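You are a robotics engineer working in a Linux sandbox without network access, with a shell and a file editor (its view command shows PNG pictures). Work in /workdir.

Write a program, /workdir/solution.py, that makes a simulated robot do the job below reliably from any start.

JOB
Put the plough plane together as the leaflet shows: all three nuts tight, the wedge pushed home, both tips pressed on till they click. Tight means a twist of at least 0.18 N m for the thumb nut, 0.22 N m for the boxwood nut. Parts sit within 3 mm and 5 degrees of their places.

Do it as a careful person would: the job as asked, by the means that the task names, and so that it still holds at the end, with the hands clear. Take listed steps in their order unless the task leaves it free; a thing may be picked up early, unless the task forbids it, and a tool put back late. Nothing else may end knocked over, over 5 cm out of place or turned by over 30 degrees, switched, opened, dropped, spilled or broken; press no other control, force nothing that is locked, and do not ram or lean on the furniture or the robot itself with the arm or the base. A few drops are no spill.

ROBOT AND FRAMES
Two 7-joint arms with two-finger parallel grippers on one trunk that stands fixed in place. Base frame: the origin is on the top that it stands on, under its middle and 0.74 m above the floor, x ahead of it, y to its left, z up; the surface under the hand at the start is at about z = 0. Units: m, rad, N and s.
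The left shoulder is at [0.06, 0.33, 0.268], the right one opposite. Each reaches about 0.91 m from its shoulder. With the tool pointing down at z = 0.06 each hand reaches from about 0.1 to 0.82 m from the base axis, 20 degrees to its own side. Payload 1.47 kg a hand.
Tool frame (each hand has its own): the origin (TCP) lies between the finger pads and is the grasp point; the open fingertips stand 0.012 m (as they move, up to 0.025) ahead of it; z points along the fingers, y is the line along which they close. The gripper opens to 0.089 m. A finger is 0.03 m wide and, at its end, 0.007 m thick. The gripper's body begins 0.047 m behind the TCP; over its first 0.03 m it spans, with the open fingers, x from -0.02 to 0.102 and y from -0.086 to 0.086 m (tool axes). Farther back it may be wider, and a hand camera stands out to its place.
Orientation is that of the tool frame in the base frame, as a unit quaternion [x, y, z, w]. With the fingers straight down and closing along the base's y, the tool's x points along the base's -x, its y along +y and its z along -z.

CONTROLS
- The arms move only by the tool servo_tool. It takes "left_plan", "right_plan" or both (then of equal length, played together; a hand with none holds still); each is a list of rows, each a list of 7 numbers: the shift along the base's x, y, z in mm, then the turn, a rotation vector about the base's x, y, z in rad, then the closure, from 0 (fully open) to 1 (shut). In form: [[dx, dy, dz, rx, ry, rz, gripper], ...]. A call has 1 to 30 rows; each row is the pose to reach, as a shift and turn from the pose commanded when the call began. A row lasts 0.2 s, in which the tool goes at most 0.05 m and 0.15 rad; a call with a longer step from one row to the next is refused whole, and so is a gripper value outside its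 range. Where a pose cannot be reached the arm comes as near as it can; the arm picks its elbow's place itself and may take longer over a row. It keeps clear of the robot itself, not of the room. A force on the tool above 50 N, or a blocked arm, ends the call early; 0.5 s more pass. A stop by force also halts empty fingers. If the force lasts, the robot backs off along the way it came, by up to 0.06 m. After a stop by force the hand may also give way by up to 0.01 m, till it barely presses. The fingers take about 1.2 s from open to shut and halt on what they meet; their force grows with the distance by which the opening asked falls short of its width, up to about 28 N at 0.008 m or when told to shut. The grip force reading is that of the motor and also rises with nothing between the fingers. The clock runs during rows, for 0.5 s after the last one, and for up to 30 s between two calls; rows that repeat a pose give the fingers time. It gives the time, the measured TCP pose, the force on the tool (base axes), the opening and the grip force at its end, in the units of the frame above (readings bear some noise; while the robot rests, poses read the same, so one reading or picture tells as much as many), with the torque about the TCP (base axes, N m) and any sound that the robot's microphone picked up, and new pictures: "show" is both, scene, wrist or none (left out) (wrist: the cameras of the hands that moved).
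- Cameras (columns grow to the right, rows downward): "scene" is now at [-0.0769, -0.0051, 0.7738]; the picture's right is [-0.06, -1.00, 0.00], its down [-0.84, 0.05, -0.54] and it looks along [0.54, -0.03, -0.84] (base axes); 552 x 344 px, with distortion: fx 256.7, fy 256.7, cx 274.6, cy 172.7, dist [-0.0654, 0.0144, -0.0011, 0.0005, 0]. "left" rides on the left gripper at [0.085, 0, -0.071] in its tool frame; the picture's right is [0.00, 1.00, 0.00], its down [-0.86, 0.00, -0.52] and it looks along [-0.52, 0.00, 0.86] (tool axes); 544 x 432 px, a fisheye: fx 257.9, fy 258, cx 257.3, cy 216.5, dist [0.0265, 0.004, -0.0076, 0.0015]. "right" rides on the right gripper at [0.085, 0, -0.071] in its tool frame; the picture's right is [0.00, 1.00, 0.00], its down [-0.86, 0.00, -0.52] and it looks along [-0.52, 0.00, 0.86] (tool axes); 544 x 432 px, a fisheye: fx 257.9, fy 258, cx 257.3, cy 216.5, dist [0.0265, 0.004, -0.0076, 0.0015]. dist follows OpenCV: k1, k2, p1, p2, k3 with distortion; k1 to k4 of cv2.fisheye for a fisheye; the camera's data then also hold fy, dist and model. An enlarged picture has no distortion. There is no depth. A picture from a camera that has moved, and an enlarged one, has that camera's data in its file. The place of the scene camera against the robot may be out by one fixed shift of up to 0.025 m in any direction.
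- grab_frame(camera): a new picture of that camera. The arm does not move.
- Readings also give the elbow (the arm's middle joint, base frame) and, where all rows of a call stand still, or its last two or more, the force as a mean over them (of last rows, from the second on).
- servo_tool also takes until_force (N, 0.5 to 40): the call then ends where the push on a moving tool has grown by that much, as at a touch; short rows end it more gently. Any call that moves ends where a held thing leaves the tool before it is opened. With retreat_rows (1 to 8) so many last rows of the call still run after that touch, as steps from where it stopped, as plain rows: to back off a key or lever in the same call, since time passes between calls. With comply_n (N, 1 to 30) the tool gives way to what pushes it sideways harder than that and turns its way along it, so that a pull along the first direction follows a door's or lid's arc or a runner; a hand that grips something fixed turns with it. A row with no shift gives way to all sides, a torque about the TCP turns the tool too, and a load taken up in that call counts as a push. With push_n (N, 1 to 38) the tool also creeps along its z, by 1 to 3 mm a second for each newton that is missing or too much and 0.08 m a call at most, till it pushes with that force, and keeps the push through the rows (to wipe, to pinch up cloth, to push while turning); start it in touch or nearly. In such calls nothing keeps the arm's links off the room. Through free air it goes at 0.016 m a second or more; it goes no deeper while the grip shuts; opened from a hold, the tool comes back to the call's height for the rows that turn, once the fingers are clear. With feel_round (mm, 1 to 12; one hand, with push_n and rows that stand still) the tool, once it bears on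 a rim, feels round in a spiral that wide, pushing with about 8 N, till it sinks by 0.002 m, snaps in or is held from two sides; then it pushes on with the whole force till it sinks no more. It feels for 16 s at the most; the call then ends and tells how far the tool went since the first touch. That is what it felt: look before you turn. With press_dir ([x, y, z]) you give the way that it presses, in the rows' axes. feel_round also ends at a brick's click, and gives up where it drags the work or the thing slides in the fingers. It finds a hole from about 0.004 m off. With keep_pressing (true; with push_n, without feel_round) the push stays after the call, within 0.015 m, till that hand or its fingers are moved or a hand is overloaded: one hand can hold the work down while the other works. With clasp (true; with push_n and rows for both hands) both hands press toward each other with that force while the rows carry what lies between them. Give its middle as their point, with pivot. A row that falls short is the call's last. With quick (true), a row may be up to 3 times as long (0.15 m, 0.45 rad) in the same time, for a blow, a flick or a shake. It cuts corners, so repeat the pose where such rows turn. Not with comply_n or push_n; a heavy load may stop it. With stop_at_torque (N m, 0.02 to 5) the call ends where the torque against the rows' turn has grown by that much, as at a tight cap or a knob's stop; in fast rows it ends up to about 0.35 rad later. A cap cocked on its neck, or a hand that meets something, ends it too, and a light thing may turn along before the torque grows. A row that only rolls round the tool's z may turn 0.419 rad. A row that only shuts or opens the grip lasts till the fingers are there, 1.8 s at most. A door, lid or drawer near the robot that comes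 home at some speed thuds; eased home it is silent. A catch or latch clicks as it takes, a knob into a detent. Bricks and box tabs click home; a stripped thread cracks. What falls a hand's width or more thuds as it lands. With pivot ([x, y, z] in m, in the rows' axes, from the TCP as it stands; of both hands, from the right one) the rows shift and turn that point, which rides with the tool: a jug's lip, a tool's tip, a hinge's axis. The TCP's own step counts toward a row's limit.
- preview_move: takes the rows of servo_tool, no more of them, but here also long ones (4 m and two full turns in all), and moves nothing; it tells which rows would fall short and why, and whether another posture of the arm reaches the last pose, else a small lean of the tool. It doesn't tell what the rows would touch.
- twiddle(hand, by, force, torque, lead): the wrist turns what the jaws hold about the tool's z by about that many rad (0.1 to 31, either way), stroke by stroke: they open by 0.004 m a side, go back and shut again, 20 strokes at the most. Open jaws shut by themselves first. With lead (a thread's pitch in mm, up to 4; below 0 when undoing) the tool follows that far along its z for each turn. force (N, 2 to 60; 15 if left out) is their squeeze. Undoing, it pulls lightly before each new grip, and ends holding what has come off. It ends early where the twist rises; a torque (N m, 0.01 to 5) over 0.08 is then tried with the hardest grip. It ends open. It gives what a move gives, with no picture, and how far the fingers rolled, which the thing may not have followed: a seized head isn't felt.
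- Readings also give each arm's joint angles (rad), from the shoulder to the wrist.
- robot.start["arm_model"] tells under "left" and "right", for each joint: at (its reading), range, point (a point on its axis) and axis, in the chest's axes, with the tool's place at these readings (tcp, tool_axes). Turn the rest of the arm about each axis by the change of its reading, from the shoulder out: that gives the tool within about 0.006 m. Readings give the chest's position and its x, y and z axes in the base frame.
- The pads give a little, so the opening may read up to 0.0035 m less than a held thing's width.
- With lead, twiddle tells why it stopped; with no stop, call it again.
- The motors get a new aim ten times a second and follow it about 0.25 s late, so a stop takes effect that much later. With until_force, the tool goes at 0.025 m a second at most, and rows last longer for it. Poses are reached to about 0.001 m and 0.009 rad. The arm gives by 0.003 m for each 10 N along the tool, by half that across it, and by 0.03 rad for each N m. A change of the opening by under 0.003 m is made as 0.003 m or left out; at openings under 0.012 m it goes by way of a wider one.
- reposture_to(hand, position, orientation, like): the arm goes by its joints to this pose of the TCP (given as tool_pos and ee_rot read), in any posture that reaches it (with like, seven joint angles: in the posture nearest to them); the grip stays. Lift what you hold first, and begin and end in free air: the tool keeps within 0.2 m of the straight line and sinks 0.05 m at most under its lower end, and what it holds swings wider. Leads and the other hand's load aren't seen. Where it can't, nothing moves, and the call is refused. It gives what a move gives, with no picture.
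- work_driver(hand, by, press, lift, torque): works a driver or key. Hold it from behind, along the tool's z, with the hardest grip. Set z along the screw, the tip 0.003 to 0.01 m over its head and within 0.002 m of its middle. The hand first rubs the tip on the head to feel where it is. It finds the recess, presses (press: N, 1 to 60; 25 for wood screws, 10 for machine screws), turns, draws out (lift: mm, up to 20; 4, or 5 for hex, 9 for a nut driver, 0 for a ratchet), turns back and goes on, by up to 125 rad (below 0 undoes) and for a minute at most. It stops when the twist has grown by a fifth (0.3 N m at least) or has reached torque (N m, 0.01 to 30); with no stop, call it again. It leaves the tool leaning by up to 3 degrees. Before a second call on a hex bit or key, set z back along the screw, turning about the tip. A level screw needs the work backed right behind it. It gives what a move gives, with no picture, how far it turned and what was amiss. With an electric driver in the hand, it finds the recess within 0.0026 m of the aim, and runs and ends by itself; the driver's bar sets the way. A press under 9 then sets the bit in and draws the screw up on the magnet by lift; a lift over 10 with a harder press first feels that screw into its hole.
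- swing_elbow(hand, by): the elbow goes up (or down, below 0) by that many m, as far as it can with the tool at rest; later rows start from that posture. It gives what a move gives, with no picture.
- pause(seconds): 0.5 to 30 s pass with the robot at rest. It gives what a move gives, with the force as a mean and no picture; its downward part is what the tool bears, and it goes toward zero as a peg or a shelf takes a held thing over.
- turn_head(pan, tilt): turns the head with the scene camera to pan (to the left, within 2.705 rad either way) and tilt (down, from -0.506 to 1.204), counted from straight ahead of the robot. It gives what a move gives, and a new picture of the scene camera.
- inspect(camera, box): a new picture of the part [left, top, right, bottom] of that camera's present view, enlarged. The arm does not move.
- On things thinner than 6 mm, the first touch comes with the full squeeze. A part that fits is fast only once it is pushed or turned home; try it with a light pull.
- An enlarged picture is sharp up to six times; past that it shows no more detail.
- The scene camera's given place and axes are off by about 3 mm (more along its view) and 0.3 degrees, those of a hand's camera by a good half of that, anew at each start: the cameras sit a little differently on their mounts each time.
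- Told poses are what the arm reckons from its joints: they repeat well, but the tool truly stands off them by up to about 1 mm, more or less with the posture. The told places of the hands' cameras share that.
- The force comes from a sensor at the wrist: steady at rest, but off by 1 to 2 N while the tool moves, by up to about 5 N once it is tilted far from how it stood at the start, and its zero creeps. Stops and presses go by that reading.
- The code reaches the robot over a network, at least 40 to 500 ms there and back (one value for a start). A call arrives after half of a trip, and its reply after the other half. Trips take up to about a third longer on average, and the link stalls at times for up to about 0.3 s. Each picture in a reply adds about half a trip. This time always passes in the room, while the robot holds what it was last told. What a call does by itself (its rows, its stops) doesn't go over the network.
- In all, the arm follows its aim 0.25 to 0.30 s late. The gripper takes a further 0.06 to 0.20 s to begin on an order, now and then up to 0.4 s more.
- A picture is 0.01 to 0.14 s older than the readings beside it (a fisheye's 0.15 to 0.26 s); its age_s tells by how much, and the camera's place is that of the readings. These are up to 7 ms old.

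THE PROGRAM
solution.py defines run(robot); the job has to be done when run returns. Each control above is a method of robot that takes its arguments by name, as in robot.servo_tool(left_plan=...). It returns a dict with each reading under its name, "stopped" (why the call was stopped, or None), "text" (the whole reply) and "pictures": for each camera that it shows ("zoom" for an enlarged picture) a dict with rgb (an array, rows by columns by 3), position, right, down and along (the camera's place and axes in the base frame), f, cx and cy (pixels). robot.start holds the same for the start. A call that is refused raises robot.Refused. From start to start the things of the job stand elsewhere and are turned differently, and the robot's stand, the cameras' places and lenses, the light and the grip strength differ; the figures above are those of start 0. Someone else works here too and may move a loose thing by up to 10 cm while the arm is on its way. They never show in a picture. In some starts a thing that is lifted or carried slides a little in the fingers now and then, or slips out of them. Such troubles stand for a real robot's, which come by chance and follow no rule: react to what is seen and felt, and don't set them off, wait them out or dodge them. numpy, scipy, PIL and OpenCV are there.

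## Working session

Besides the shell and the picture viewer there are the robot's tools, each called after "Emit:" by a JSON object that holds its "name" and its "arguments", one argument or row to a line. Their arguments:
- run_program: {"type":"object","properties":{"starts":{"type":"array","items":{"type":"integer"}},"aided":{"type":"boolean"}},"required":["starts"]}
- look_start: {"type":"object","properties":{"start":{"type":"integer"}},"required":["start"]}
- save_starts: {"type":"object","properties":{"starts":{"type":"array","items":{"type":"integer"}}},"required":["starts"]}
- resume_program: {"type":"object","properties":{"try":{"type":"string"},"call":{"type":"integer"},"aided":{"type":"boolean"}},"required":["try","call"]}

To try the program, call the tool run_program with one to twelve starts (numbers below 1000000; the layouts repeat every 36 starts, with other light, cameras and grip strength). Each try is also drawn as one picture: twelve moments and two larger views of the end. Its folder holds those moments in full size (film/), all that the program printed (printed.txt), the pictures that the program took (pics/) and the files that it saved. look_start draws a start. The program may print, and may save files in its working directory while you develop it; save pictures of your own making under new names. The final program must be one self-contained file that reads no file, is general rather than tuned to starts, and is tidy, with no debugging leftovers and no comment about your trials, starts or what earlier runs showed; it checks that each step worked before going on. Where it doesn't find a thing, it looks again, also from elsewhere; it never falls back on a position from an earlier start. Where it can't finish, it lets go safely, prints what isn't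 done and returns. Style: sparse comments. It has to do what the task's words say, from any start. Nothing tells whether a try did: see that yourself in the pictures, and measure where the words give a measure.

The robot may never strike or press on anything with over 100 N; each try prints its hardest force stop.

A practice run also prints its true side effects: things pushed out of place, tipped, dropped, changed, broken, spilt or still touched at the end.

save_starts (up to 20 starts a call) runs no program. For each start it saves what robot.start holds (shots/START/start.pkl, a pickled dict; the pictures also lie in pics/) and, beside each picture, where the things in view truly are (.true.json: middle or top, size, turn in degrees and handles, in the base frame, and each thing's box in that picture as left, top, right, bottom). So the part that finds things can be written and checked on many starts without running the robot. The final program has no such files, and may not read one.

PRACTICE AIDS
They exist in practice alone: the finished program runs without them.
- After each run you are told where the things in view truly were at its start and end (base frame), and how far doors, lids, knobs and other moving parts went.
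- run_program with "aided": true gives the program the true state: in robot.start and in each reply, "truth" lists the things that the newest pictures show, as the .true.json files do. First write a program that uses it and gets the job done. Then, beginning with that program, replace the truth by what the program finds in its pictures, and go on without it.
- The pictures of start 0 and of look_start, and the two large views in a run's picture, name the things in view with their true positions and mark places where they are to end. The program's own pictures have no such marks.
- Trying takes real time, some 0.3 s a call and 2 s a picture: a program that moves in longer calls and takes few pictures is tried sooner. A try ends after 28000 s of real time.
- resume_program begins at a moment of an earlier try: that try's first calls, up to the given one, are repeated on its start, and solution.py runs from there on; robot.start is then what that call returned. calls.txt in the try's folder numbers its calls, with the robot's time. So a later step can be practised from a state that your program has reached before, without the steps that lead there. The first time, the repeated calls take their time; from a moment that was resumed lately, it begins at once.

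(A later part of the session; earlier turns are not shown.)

View /tmp/m1.png

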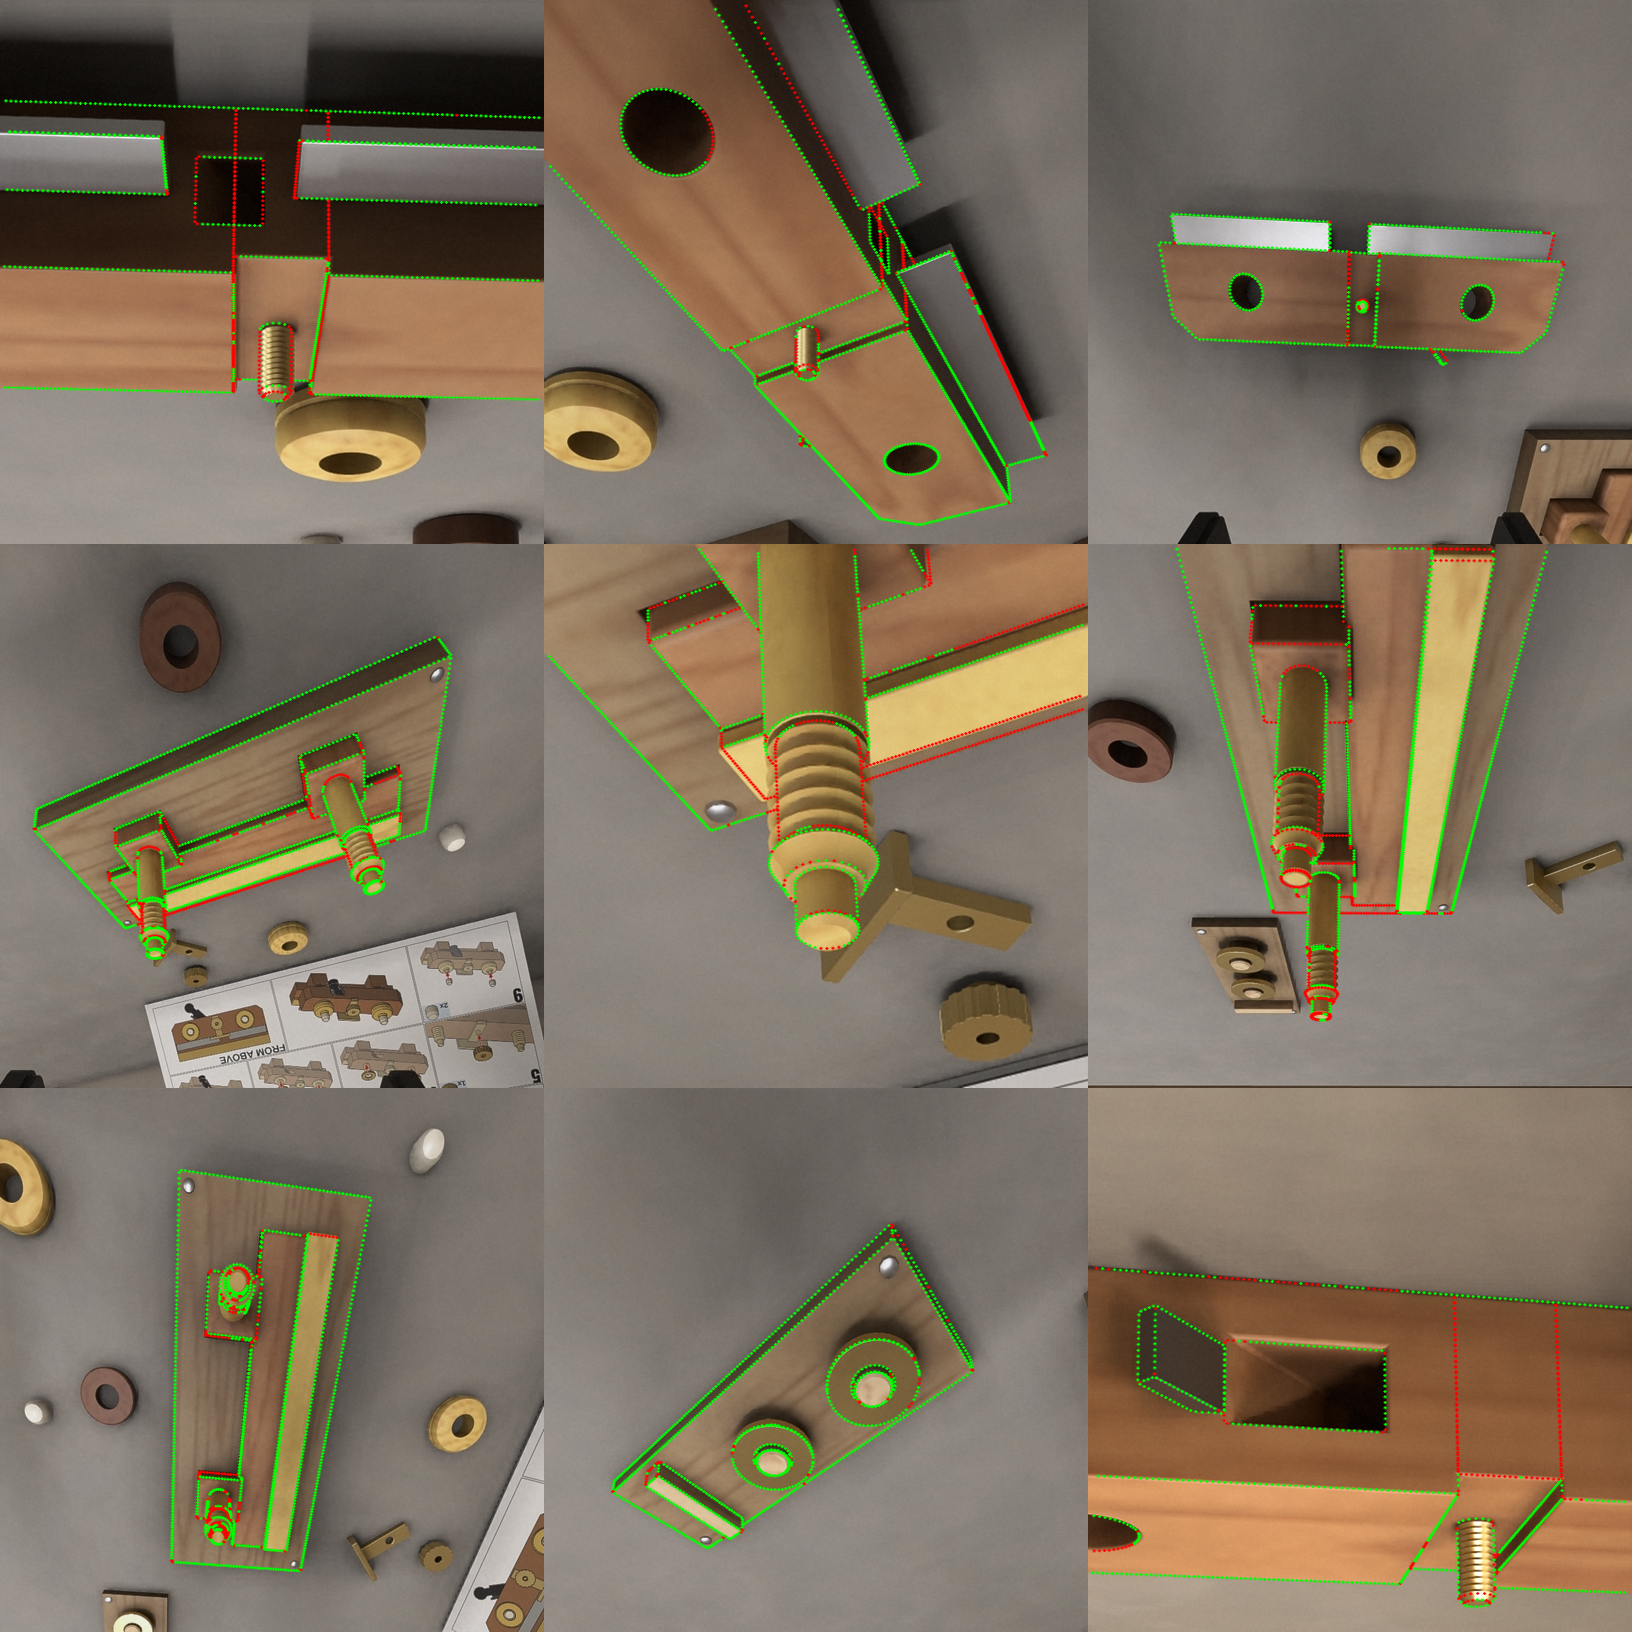

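```bash
cd /workdir; ls; ls dev runs; wc -l dev/*.py; cat /tmp/consts.py
```

```text
dev
mont.py
pics
runs
shots
solution.py
start0
tab.py
dev:
a_geom.py
b_arm.py
base0.py
c_rig.py
d_shape.py
dbg.py
geo_fit.py
kin0.py

runs:
002_start1
004_start1
005_start1
006_start30
007_start30
008_start30
009_start33
010_start28
   96 dev/a_geom.py
  125 dev/b_arm.py
   38 dev/base0.py
  221 dev/c_rig.py
  237 dev/d_shape.py
   22 dev/dbg.py
  110 dev/geo_fit.py
   49 dev/kin0.py
  898 total
WALL=0.456;LEAFLET_LEAN=0.6;ARM_X=0.06;ARM_TOP=0.113
FENCE_BOXES=[([-.13,-.045,0],[.13,.08,.016]),([-.1,-.016,0],[.1,.06,.042])]
RACK_BOX=([-.06,-.03,0],[.1,.03,.03])
```

```bash
cd /workdir; cat dev/a_geom.py dev/b_arm.py
```

```text
import cv2
import numpy as np
from scipy import ndimage
from scipy.spatial.transform import Rotation

HANDS = ("left", "right")
UP = np.array([0.0, 0.0, 1.0])
MM = 0.001


class Failed(Exception):
    """A step did not work."""


# ---------------------------------------------------------------- geometry

def vec(*values):
    return np.array(values, float)


def norm(v):
    return np.linalg.norm(v, axis=-1)


def unit(v):
    v = np.asarray(v, float)
    return v / np.maximum(norm(v), 1e-12)[..., None]


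def rot(v):
    return Rotation.from_rotvec(np.array(v, float)).as_matrix()


def rotvec(m):
    return Rotation.from_matrix(m).as_rotvec()


def wrap(a):
    return (a + np.pi) % (2 * np.pi) - np.pi


def heading(v):
    return np.arctan2(v[1], v[0])


def level(a):
    return vec(np.cos(a), np.sin(a), 0)


class Pose:
    def __init__(self, p=(0, 0, 0), m=None):
        self.p = np.array(p, float)
        self.m = np.eye(3) if m is None else np.array(m, float)

    def __call__(self, points):
        return np.asarray(points, float) @ self.m.T + self.p

    def __mul__(self, other):
        return Pose(self(other.p), self.m @ other.m)

    def inv(self):
        return Pose(-self.m.T @ self.p, self.m.T)

    def shifted(self, d):
        return Pose(self.p + d, self.m)

    def turned(self, w, about=None):
        about = self.p if about is None else about
        return Pose(about + rot(w) @ (self.p - about), rot(w) @ self.m)

    def toward(self, other, t):
        return Pose(self.p + t * (other.p - self.p), rot(t * rotvec(other.m @ self.m.T)) @ self.m)

    def gap(self, other):
        return norm(other.p - self.p), norm(rotvec(other.m @ self.m.T))

    @property
    def yaw(self):
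        return np.arctan2(self.m[1, 0] - self.m[0, 1], self.m[0, 0] + self.m[1, 1])

    @property
    def tilt(self):
        return np.arccos(min(1.0, abs(self.m[2, 2])))


def flat(p, yaw=0.0):
    return Pose(p, rot(UP * yaw))


def pointing(yaw, lean=0.0):
    """Tool axes with the camera toward `yaw` and the fingers leant that way by `lean`."""
    return rot(UP * yaw) @ rot([0, -lean, 0]) @ np.diag([1.0, -1.0, -1.0])


def grid(xs, ys, zs):
    return np.stack(np.meshgrid(xs, ys, zs, indexing="ij"), -1).reshape(-1, 3).astype(float)


# ---------------------------------------------------------------- the robot's body and the room

OPEN = 0.089


def finger_reach(width):
    """How far the fingertips stand ahead of the TCP at this opening."""
    side = 0.0355 - (OPEN - width) / 2
    return np.sqrt(0.055 ** 2 - side ** 2) - 0.030


def hand_balls(width):
    """The gripper as rows of x, y, z, radius in the tool frame."""
    tip, half = finger_reach(width), width / 2
    groups = [(grid([-.0115, -.004, .004, .0115], [-half - .0035, half + .0035], tip - vec(.0035, .010)), .0035),
              (grid([-.010, 0, .010], [-half - .005, half + .005], tip - vec(.018, .028)), .0055),
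              (grid([-.008, .008], [-half - .008, half + .008], tip - vec(.040, .052)), .008),
              (grid([0], [-half - .022, half + .022], [tip - .062]), .020),
              (grid([0], [-.04, .04], [-.08]), .026),
              (grid([0], [-.02, .02], [-.085, -.12]), .038),
              (grid([.05], [0], [-.10]), .02),
              (grid([.087], [0], [-.082]), .024)]
    return np.vstack([np.c_[p, np.full(len(p), r)] for p, r in groups])


class Arm:
    """Kinematics of one arm, for many postures at once."""

    def __init__(self, model, chest, side):
        self.at = np.array(model["at"])
        self.low, self.high = np.array(model["range"]).T
        self.points = np.array(model["point"]) + chest
        self.axes = unit(model["axis"])
        self.cross = np.array([np.cross(a, np.eye(3)).T for a in self.axes])
        self.tool = Pose(np.array(model["tcp"]) + chest, Rotation.from_matrix(np.array(model["tool_axes"]).T).as_matrix())
        self.side = side
        self.shoulder, top, elbow, wrist, flange = self.points[[1, 2, 3, 4, 6]]
        out = self.axes * side
        upper = unit(top - self.shoulder)
        fore = self.axes[4] * np.sign(self.axes[4] @ (wrist - elbow))
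        knee = wrist - fore * (fore @ (wrist - elbow))
        z = self.tool.m[:, 2]
        s = self.shoulder
        balls = [(0, s - .22 * UP, .07), (0, s - .14 * UP, .055), (0, s - .07 * UP, .06), (1, s, .062),
                 (2, s - .08 * out[1], .06), (2, s - .05 * out[1] + .09 * upper, .06), (2, s + .17 * upper, .052),
                 (3, s + .22 * upper + .03 * out[3], .052), (3, elbow + .075 * out[3], .055), (4, elbow, .055),
                 (4, knee, .055), (4, knee + .07 * fore, .05), (4, knee + .14 * fore, .048),
                 (5, knee + .2 * fore + .015 * out[5], .046), (5, knee + .27 * fore + .045 * out[5], .04),
                 (5, wrist + .04 * out[5], .048), (6, wrist, .048), (6, flange - .10 * z, .052),
                 (6, flange - .05 * z, .045), (6, flange, .043)]
        self.links = [b[0] for b in balls]
        self.centres = np.array([b[1] for b in balls])
        self.radii = np.array([b[2] for b in balls])

    def frames(self, q):
        a = np.atleast_2d(q) - self.at
        k = self.cross
        turns = np.eye(3) + np.sin(a)[..., None, None] * k + (1 - np.cos(a))[..., None, None] * (k @ k)
        shifts = self.points - np.einsum("njab,jb->nja", turns, self.points)
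        m, t = [np.tile(np.eye(3), (len(a), 1, 1))], [np.zeros((len(a), 3))]
        for j in range(7):
            t.append(t[-1] + np.einsum("nab,nb->na", m[-1], shifts[:, j]))
            m.append(m[-1] @ turns[:, j])
        return np.stack(m, 1), np.stack(t, 1)

    def forward(self, q):
        m, t = self.frames(q)
        return m[:, 7] @ self.tool.p + t[:, 7], m[:, 7] @ self.tool.m

    def solve(self, q, p, m, steps=25, hold=()):
        """Least-change inverse kinematics, as the servo does it; the joints in `hold` stay."""
        q = np.array(np.atleast_2d(q), float)
        for step in range(steps + 1):
            fm, ft = self.frames(q)
            here = fm[:, 7] @ self.tool.p + ft[:, 7]
            turn = Rotation.from_matrix(m @ (fm[:, 7] @ self.tool.m).transpose(0, 2, 1)).as_rotvec()
            miss = np.c_[p - here, 0.3 * turn]
            if step == steps or norm(miss).max() < 2e-4:
                return q, norm(miss)
            axes = np.einsum("njab,jb->nja", fm[:, :7], self.axes)
            origins = np.einsum("njab,jb->nja", fm[:, :7], self.points) + ft[:, :7]
            jac = np.concatenate([np.cross(axes, here[:, None] - origins), 0.3 * axes], 2)
            jac[:, list(hold)] = 0
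            dq = (jac @ np.linalg.solve(jac.transpose(0, 2, 1) @ jac + 1e-4 * np.eye(6), miss[..., None]))[..., 0]
            q += dq / np.maximum(1, np.abs(dq).max(1, keepdims=True) / 0.4)

    def postures(self, poses, swivel=0.0):
        """Elbow-up postures for these poses, and which of them are sound."""
        p, m = np.array([x.p for x in poses]), np.array([x.m for x in poses])
        d = p - 0.2 * m[:, :, 2] - self.shoulder
        bearing = np.arctan2(d[:, 1], d[:, 0])
        q = np.tile(vec(0, 0.2, 0, 2.0, 0, 1.0, 0), (len(p), 1))
        q[:, 0] = -self.side * bearing - 0.8 * swivel
        q[:, 2] = swivel
        q[:, 6] = -self.side * wrap(bearing - np.arctan2(m[:, 1, 0] + m[:, 0, 1], m[:, 0, 0] - m[:, 1, 1]))
        q, miss = self.solve(q, p, m, hold=[2])
        q[:, 6] = wrap(q[:, 6])
        return q, (miss < 1e-3) & self.within(q)

    def within(self, q):
        return ((q > self.low + 0.06) & (q < self.high - 0.06)).all(-1) & (q[..., 3] > 0.62)

    def balls(self, q):
        m, t = self.frames(q)
        return np.einsum("nkab,kb->nka", m[:, self.links], self.centres) + t[:, self.links]


def box_distance(points, pose, low, high):
    d = pose.inv()(points)
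    d = np.maximum(np.array(low) - d, d - np.array(high))
    return norm(np.maximum(d, 0)) + np.minimum(d.max(-1), 0)


def rod_distance(points, a, b, radius):
    a, b = np.array(a, float), np.array(b, float)
    t = np.clip((points - a) @ (b - a) / ((b - a) @ (b - a)), 0, 1)
    return norm(points - a - t[..., None] * (b - a)) - radius


def drum_distance(points, centre, radius, height):
    d = points - centre
    d = np.stack([norm(d[..., :2]) - radius, d[..., 2] - height], -1)
    return norm(np.maximum(d, 0)) + np.minimum(d.max(-1), 0)
```

```bash
cd /workdir; cat dev/c_rig.py dev/dbg.py
```

```text
class Room:
    """What the arms have to keep clear of."""

    def __init__(self):
        self.fence = self.rack = self.leaflet = None
        self.built = False
        self.loose = []

    def far_things(self, points):
        d = [rod_distance(points, [0, 0, 0], [0, 0, .05], .052), rod_distance(points, [.075, 0, .105], [-.05, 0, .07], .032),
             rod_distance(points, [.02, 0, .11], [-.12, 0, .8], .028), points[..., 0] + 0.28]
        if self.fence is not None:
            d.append(WALL - self.fence.inv()(points)[..., 1])
        if self.leaflet is not None:
            x, y, z = np.moveaxis(self.leaflet.inv()(points), -1, 0)
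            slope = -y * np.cos(LEAFLET_LEAN) + z * np.sin(LEAFLET_LEAN)
            face = np.stack([np.abs(x) - .21, slope, z - .267], -1)
            d.append(norm(np.maximum(face, 0)) + np.minimum(face.max(-1), 0))
        return np.min(d, 0)

    def near_things(self, points, skip=None):
        d = [points[..., 2]]
        if self.fence is not None:
            d += [box_distance(points, self.fence, low, high) for low, high in FENCE_BOXES]
            d += [drum_distance(points, self.fence([x, 0, 0]), .009, ARM_TOP + .01) for x in (-ARM_X, ARM_X)]
            if self.built:
                d.append(box_distance(points, self.fence, [-.1, -.035, 0], [.1, .035, .105]))
        if self.rack is not None and skip != "rack":
            d.append(box_distance(points, self.rack, *RACK_BOX))
        d += [part.distance(points) for part in self.loose if part is not skip]
        return np.min(d, 0)


class Rig:
    """The robot, with moves that are checked against the room before they are made."""

    def __init__(self, robot):
        self.robot = robot
        self.state = robot.start
        chest = np.array(self.state["chest position"])
        self.arms = {h: Arm(self.state["arm_model"][h], chest, side) for h, side in zip(HANDS, (1, -1))}
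        self.room = Room()
        self.closure = {h: 0.0 for h in HANDS}
        self.load = {h: np.zeros((0, 4)) for h in HANDS}

    def call(self, name, **arguments):
        try:
            reply = getattr(self.robot, name)(**arguments)
        except self.robot.Refused as refusal:
            raise Failed(f"{name} was refused: {refusal}")
        if "left_tool_pos" in reply:
            self.state = reply
        debug_call(self, name, arguments, reply)  #DBG
        return reply

    def pose(self, h):
        return Pose(self.state[h + "_tool_pos"], Rotation.from_quat(self.state[h + "_ee_rot"]).as_matrix())

    def joints(self, h):
        return np.array(self.state[h + "_joint angles"])

    def width(self, h):
        return self.state[h + "_grip_width"]

    def force(self, h):
        return np.array(self.state[h + "_force"])

    def rows(self, h, poses):
        here = self.pose(h)
        return [[*map(float, (x.p - here.p) / MM), *map(float, rotvec(x.m @ here.m.T)), self.closure[h]] for x in poses]

    def follow(self, h, poses, **options):
        while poses:
            here = self.pose(h)
            count = next((i for i, x in enumerate(poses[:30]) if here.gap(x)[1] > 2.8), 30)
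            lead = steps(here, poses[0], 0.048, 0.145)
            batch, poses = (lead + poses[1:count])[:30], (lead + poses[1:count])[30:] + poses[count:]
            reply = self.call("servo_tool", **{h + "_plan": self.rows(h, batch)}, **options)
            if reply["stopped"]:
                break
        return reply

    def move(self, h, goal, step=0.04, rest=0, **options):
        return self.follow(h, steps(self.pose(h), goal, step) + [goal] * rest, **options)

    def shift(self, h, by, **options):
        return self.move(h, self.pose(h).shifted(by), **options)

    def grip(self, h, width):
        self.closure[h] = float(np.clip(1 - width / OPEN, 0, 1))
        return self.move(h, self.pose(h))

    def hand_points(self, h, p, m, width=None):
        balls = np.vstack([hand_balls(self.width(h) if width is None else width), self.load[h]])
        return np.einsum("nab,kb->nka", m, balls[:, :3]) + p[:, None], balls[:, 3]

    def body(self, h):
        here = self.pose(h)
        points, radii = self.hand_points(h, here.p[None], here.m[None])
        return np.vstack([self.arms[h].balls(self.joints(h))[0], points[0]]), np.r_[self.arms[h].radii, radii]

    def clearance(self, h, q, width=None, other=True):
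        """Least room to spare for each posture, leaving out the small things that the fingers work among."""
        arm = self.arms[h]
        links = arm.balls(q)
        hand, radii = self.hand_points(h, *arm.forward(q), width)
        points, radii = np.concatenate([links[:, 4:], hand], 1), np.r_[arm.radii[4:], radii]
        room = [(self.room.far_things(points) - radii).min(1),
                (self.room.near_things(links[:, 7:]) - arm.radii[7:]).min(1)]
        outer = 12
        own = norm(points[:, outer:, None] - links[:, None, :7]) - radii[outer:, None] - arm.radii[:7]
        room.append(own.min((1, 2)))
        centres, sizes = self.body(opposite(h))
        big = sizes > 0.007 if other else np.arange(len(sizes)) < 4
        room.append((norm(points[:, :, None] - centres[big]) - radii[:, None] - sizes[big]).min((1, 2)) - 0.01)
        return np.min(room, 0)

    def hand_clearance(self, h, p, m, width=None, skip=None):
        points, radii = self.hand_points(h, p, m, width)
        return (self.room.near_things(points, skip) - radii).min(1)

    def trace(self, h, q, poses):
        """The postures that the servo would pass through, or None if it would fall short."""
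        arm, out = self.arms[h], []
        for x in poses:
            new, miss = arm.solve(q, x.p, x.m[None], steps=5)
            if miss[0] > 1e-3 or not arm.within(new)[0] or np.abs(new - q).max() > 0.6:
                return None
            q = new
            out.append(new[0])
        return np.array(out)

    def safe(self, h, q, margin=0.012):
        if q is None:
            return False
        now = self.clearance(h, self.joints(h))[0]
        return self.clearance(h, q).min() >= min(margin, now - 0.002)

    def raised(self, h, pose, height):
        """The pose lifted until hand and load are this high, drawn in if the arm is stretched."""
        points, radii = self.hand_points(h, pose.p[None], pose.m[None])
        lifted = pose.shifted(UP * max(0.0, height - (points[0, :, 2] - radii).min()))
        inward = unit((self.arms[h].shoulder - pose.p) * [1, 1, 0])
        options = [lifted.shifted(inward * d) for d in (0, .015, .03, .06, .1)]
        return options[int(np.argmax(self.arms[h].postures(options)[1]))]

    def plan(self, h, goal, then=()):
        """Legs that lead clear of everything to the goal, in a posture that also allows the poses in `then`."""
        arm, here, q0 = self.arms[h], self.pose(h), self.joints(h)
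        sequel = [x for a, b in zip([goal, *then], then) for x in steps(a, b, 0.03)]
        if here.gap(goal)[0] < 0.05 and here.gap(goal)[1] < 0.5 and norm((goal.p - here.p)[:2]) < 0.03:
            path = steps(here, goal)
            if self.safe(h, self.trace(h, q0, path + sequel)):
                return [("servo", path)]
        for by_joints in (False, True):
            for height in (0.065, 0.145, 0.22, 0.30):
                start, end = self.raised(h, here, height), self.raised(h, goal, height)
                rise, fall = steps(here, start), steps(end, goal)
                first = self.trace(h, q0, rise)
                if not self.safe(h, first):
                    continue
                for swivel in (0.0, 0.45, -0.45, 0.9) if by_joints else (0.0,):
                    q1, sound = arm.postures([end], swivel)
                    if not sound[0]:
                        continue
                    sweep = np.linspace(first[-1], q1[0], 60)
                    p, m = arm.forward(sweep)
                    if by_joints:
                        if (self.hand_clearance(h, p, m).min() > 0.04 and self.safe(h, sweep, 0.015)
                                and self.safe(h, self.trace(h, q1, fall + sequel))):
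                            return [("servo", rise), ("joints", end, q1[0]), ("servo", fall)]
                        continue
                    t = np.linspace(0, 1, len(p))[:, None]
                    p += (1 - t) * (start.p - p[0])
                    for track in (start.p + t * (end.p - start.p), p):
                        track[:, 2] = np.maximum(track[:, 2], start.p[2] + t[:, 0] * (end.p[2] - start.p[2]))
                        if self.hand_clearance(h, track, m).min() < 0.02:
                            continue
                        path = rise + thinned([Pose(a, b) for a, b in zip(track, m)]) + fall
                        q = self.trace(h, q0, path + sequel)
                        if self.safe(h, q) and abs(q[len(path) - 1, 2]) < 0.9:
                            return [("servo", path)]
        return None

    def travel(self, h, goal, then=()):
        for _ in range(3):
            legs = self.plan(h, goal, then)
            if legs is None:
                raise Failed(f"the {h} arm has no clear way")
            for kind, *leg in legs:
                if kind == "servo":
                    reply = self.follow(h, leg[0])
                else:
                    reply = self.call("reposture_to", hand=h, position=leg[0].p.tolist(), like=leg[1].tolist(),
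                                      orientation=Rotation.from_matrix(leg[0].m).as_quat().tolist())
                if reply["stopped"]:
                    break
            off, angle = self.pose(h).gap(goal)
            if off < 0.004 and angle < 0.03:
                return
        raise Failed(f"the {h} hand did not arrive")


def opposite(h):
    return HANDS[h == "left"]


def steps(a, b, step=0.045, turn=0.135):
    off, angle = a.gap(b)
    n = int(np.ceil(max(off / step, angle / turn, 1e-6)))
    return [a.toward(b, i / n) for i in range(1, n + 1)]


def thinned(poses):
    """The same path in even steps that each fit one row."""
    cost = np.cumsum([0] + [max(np.array(a.gap(b)) / (0.044, 0.132)) + 1e-9 for a, b in zip(poses, poses[1:])])
    marks = np.interp(np.linspace(0, cost[-1], int(cost[-1]) + 2)[1:], cost, np.arange(len(poses)))
    return [poses[min(int(t), len(poses) - 2)].toward(poses[min(int(t), len(poses) - 2) + 1], t - min(int(t), len(poses) - 2))
            for t in marks]

import pickle as _pk, time as _tm
from PIL import Image as _Im
np.set_printoptions(precision=4, suppress=True, linewidth=200)
_LOG=open('log.txt','w')
_N=[0]
def log(*a):
    print(*a,file=_LOG); _LOG.flush()
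_SKIP=('left_','right_','chest','head pan','time_s','left joints allow','right joints allow')
def debug_call(rig,name,args,reply):
    _N[0]+=1
    h=args.get('hand') or args.get('camera') or ('left' if 'left_plan' in args else 'right')
    a={k:(len(v) if k.endswith('plan') else np.round(v,3).tolist() if isinstance(v,list) else v) for k,v in args.items()}
    extra=[l for l in reply['text'].split('\n') if not l.startswith(_SKIP)]
    s=''
    if h in HANDS and h+'_tool_pos' in reply:
        s=f"p{reply[h+'_tool_pos']} F{reply[h+'_force']} T{reply[h+'_ft_torque']} w{reply[h+'_grip_width']} g{reply[h+'_finger_force']}"
    log(f"  #{_N[0]} t{reply.get('time_s')} {name} {a} {s}",*extra)
def keep(name,obj):
    _pk.dump(obj,open(name+'.pkl','wb'))
def show(name,rgb):
    _Im.fromarray(rgb).save(name+'.png')
```

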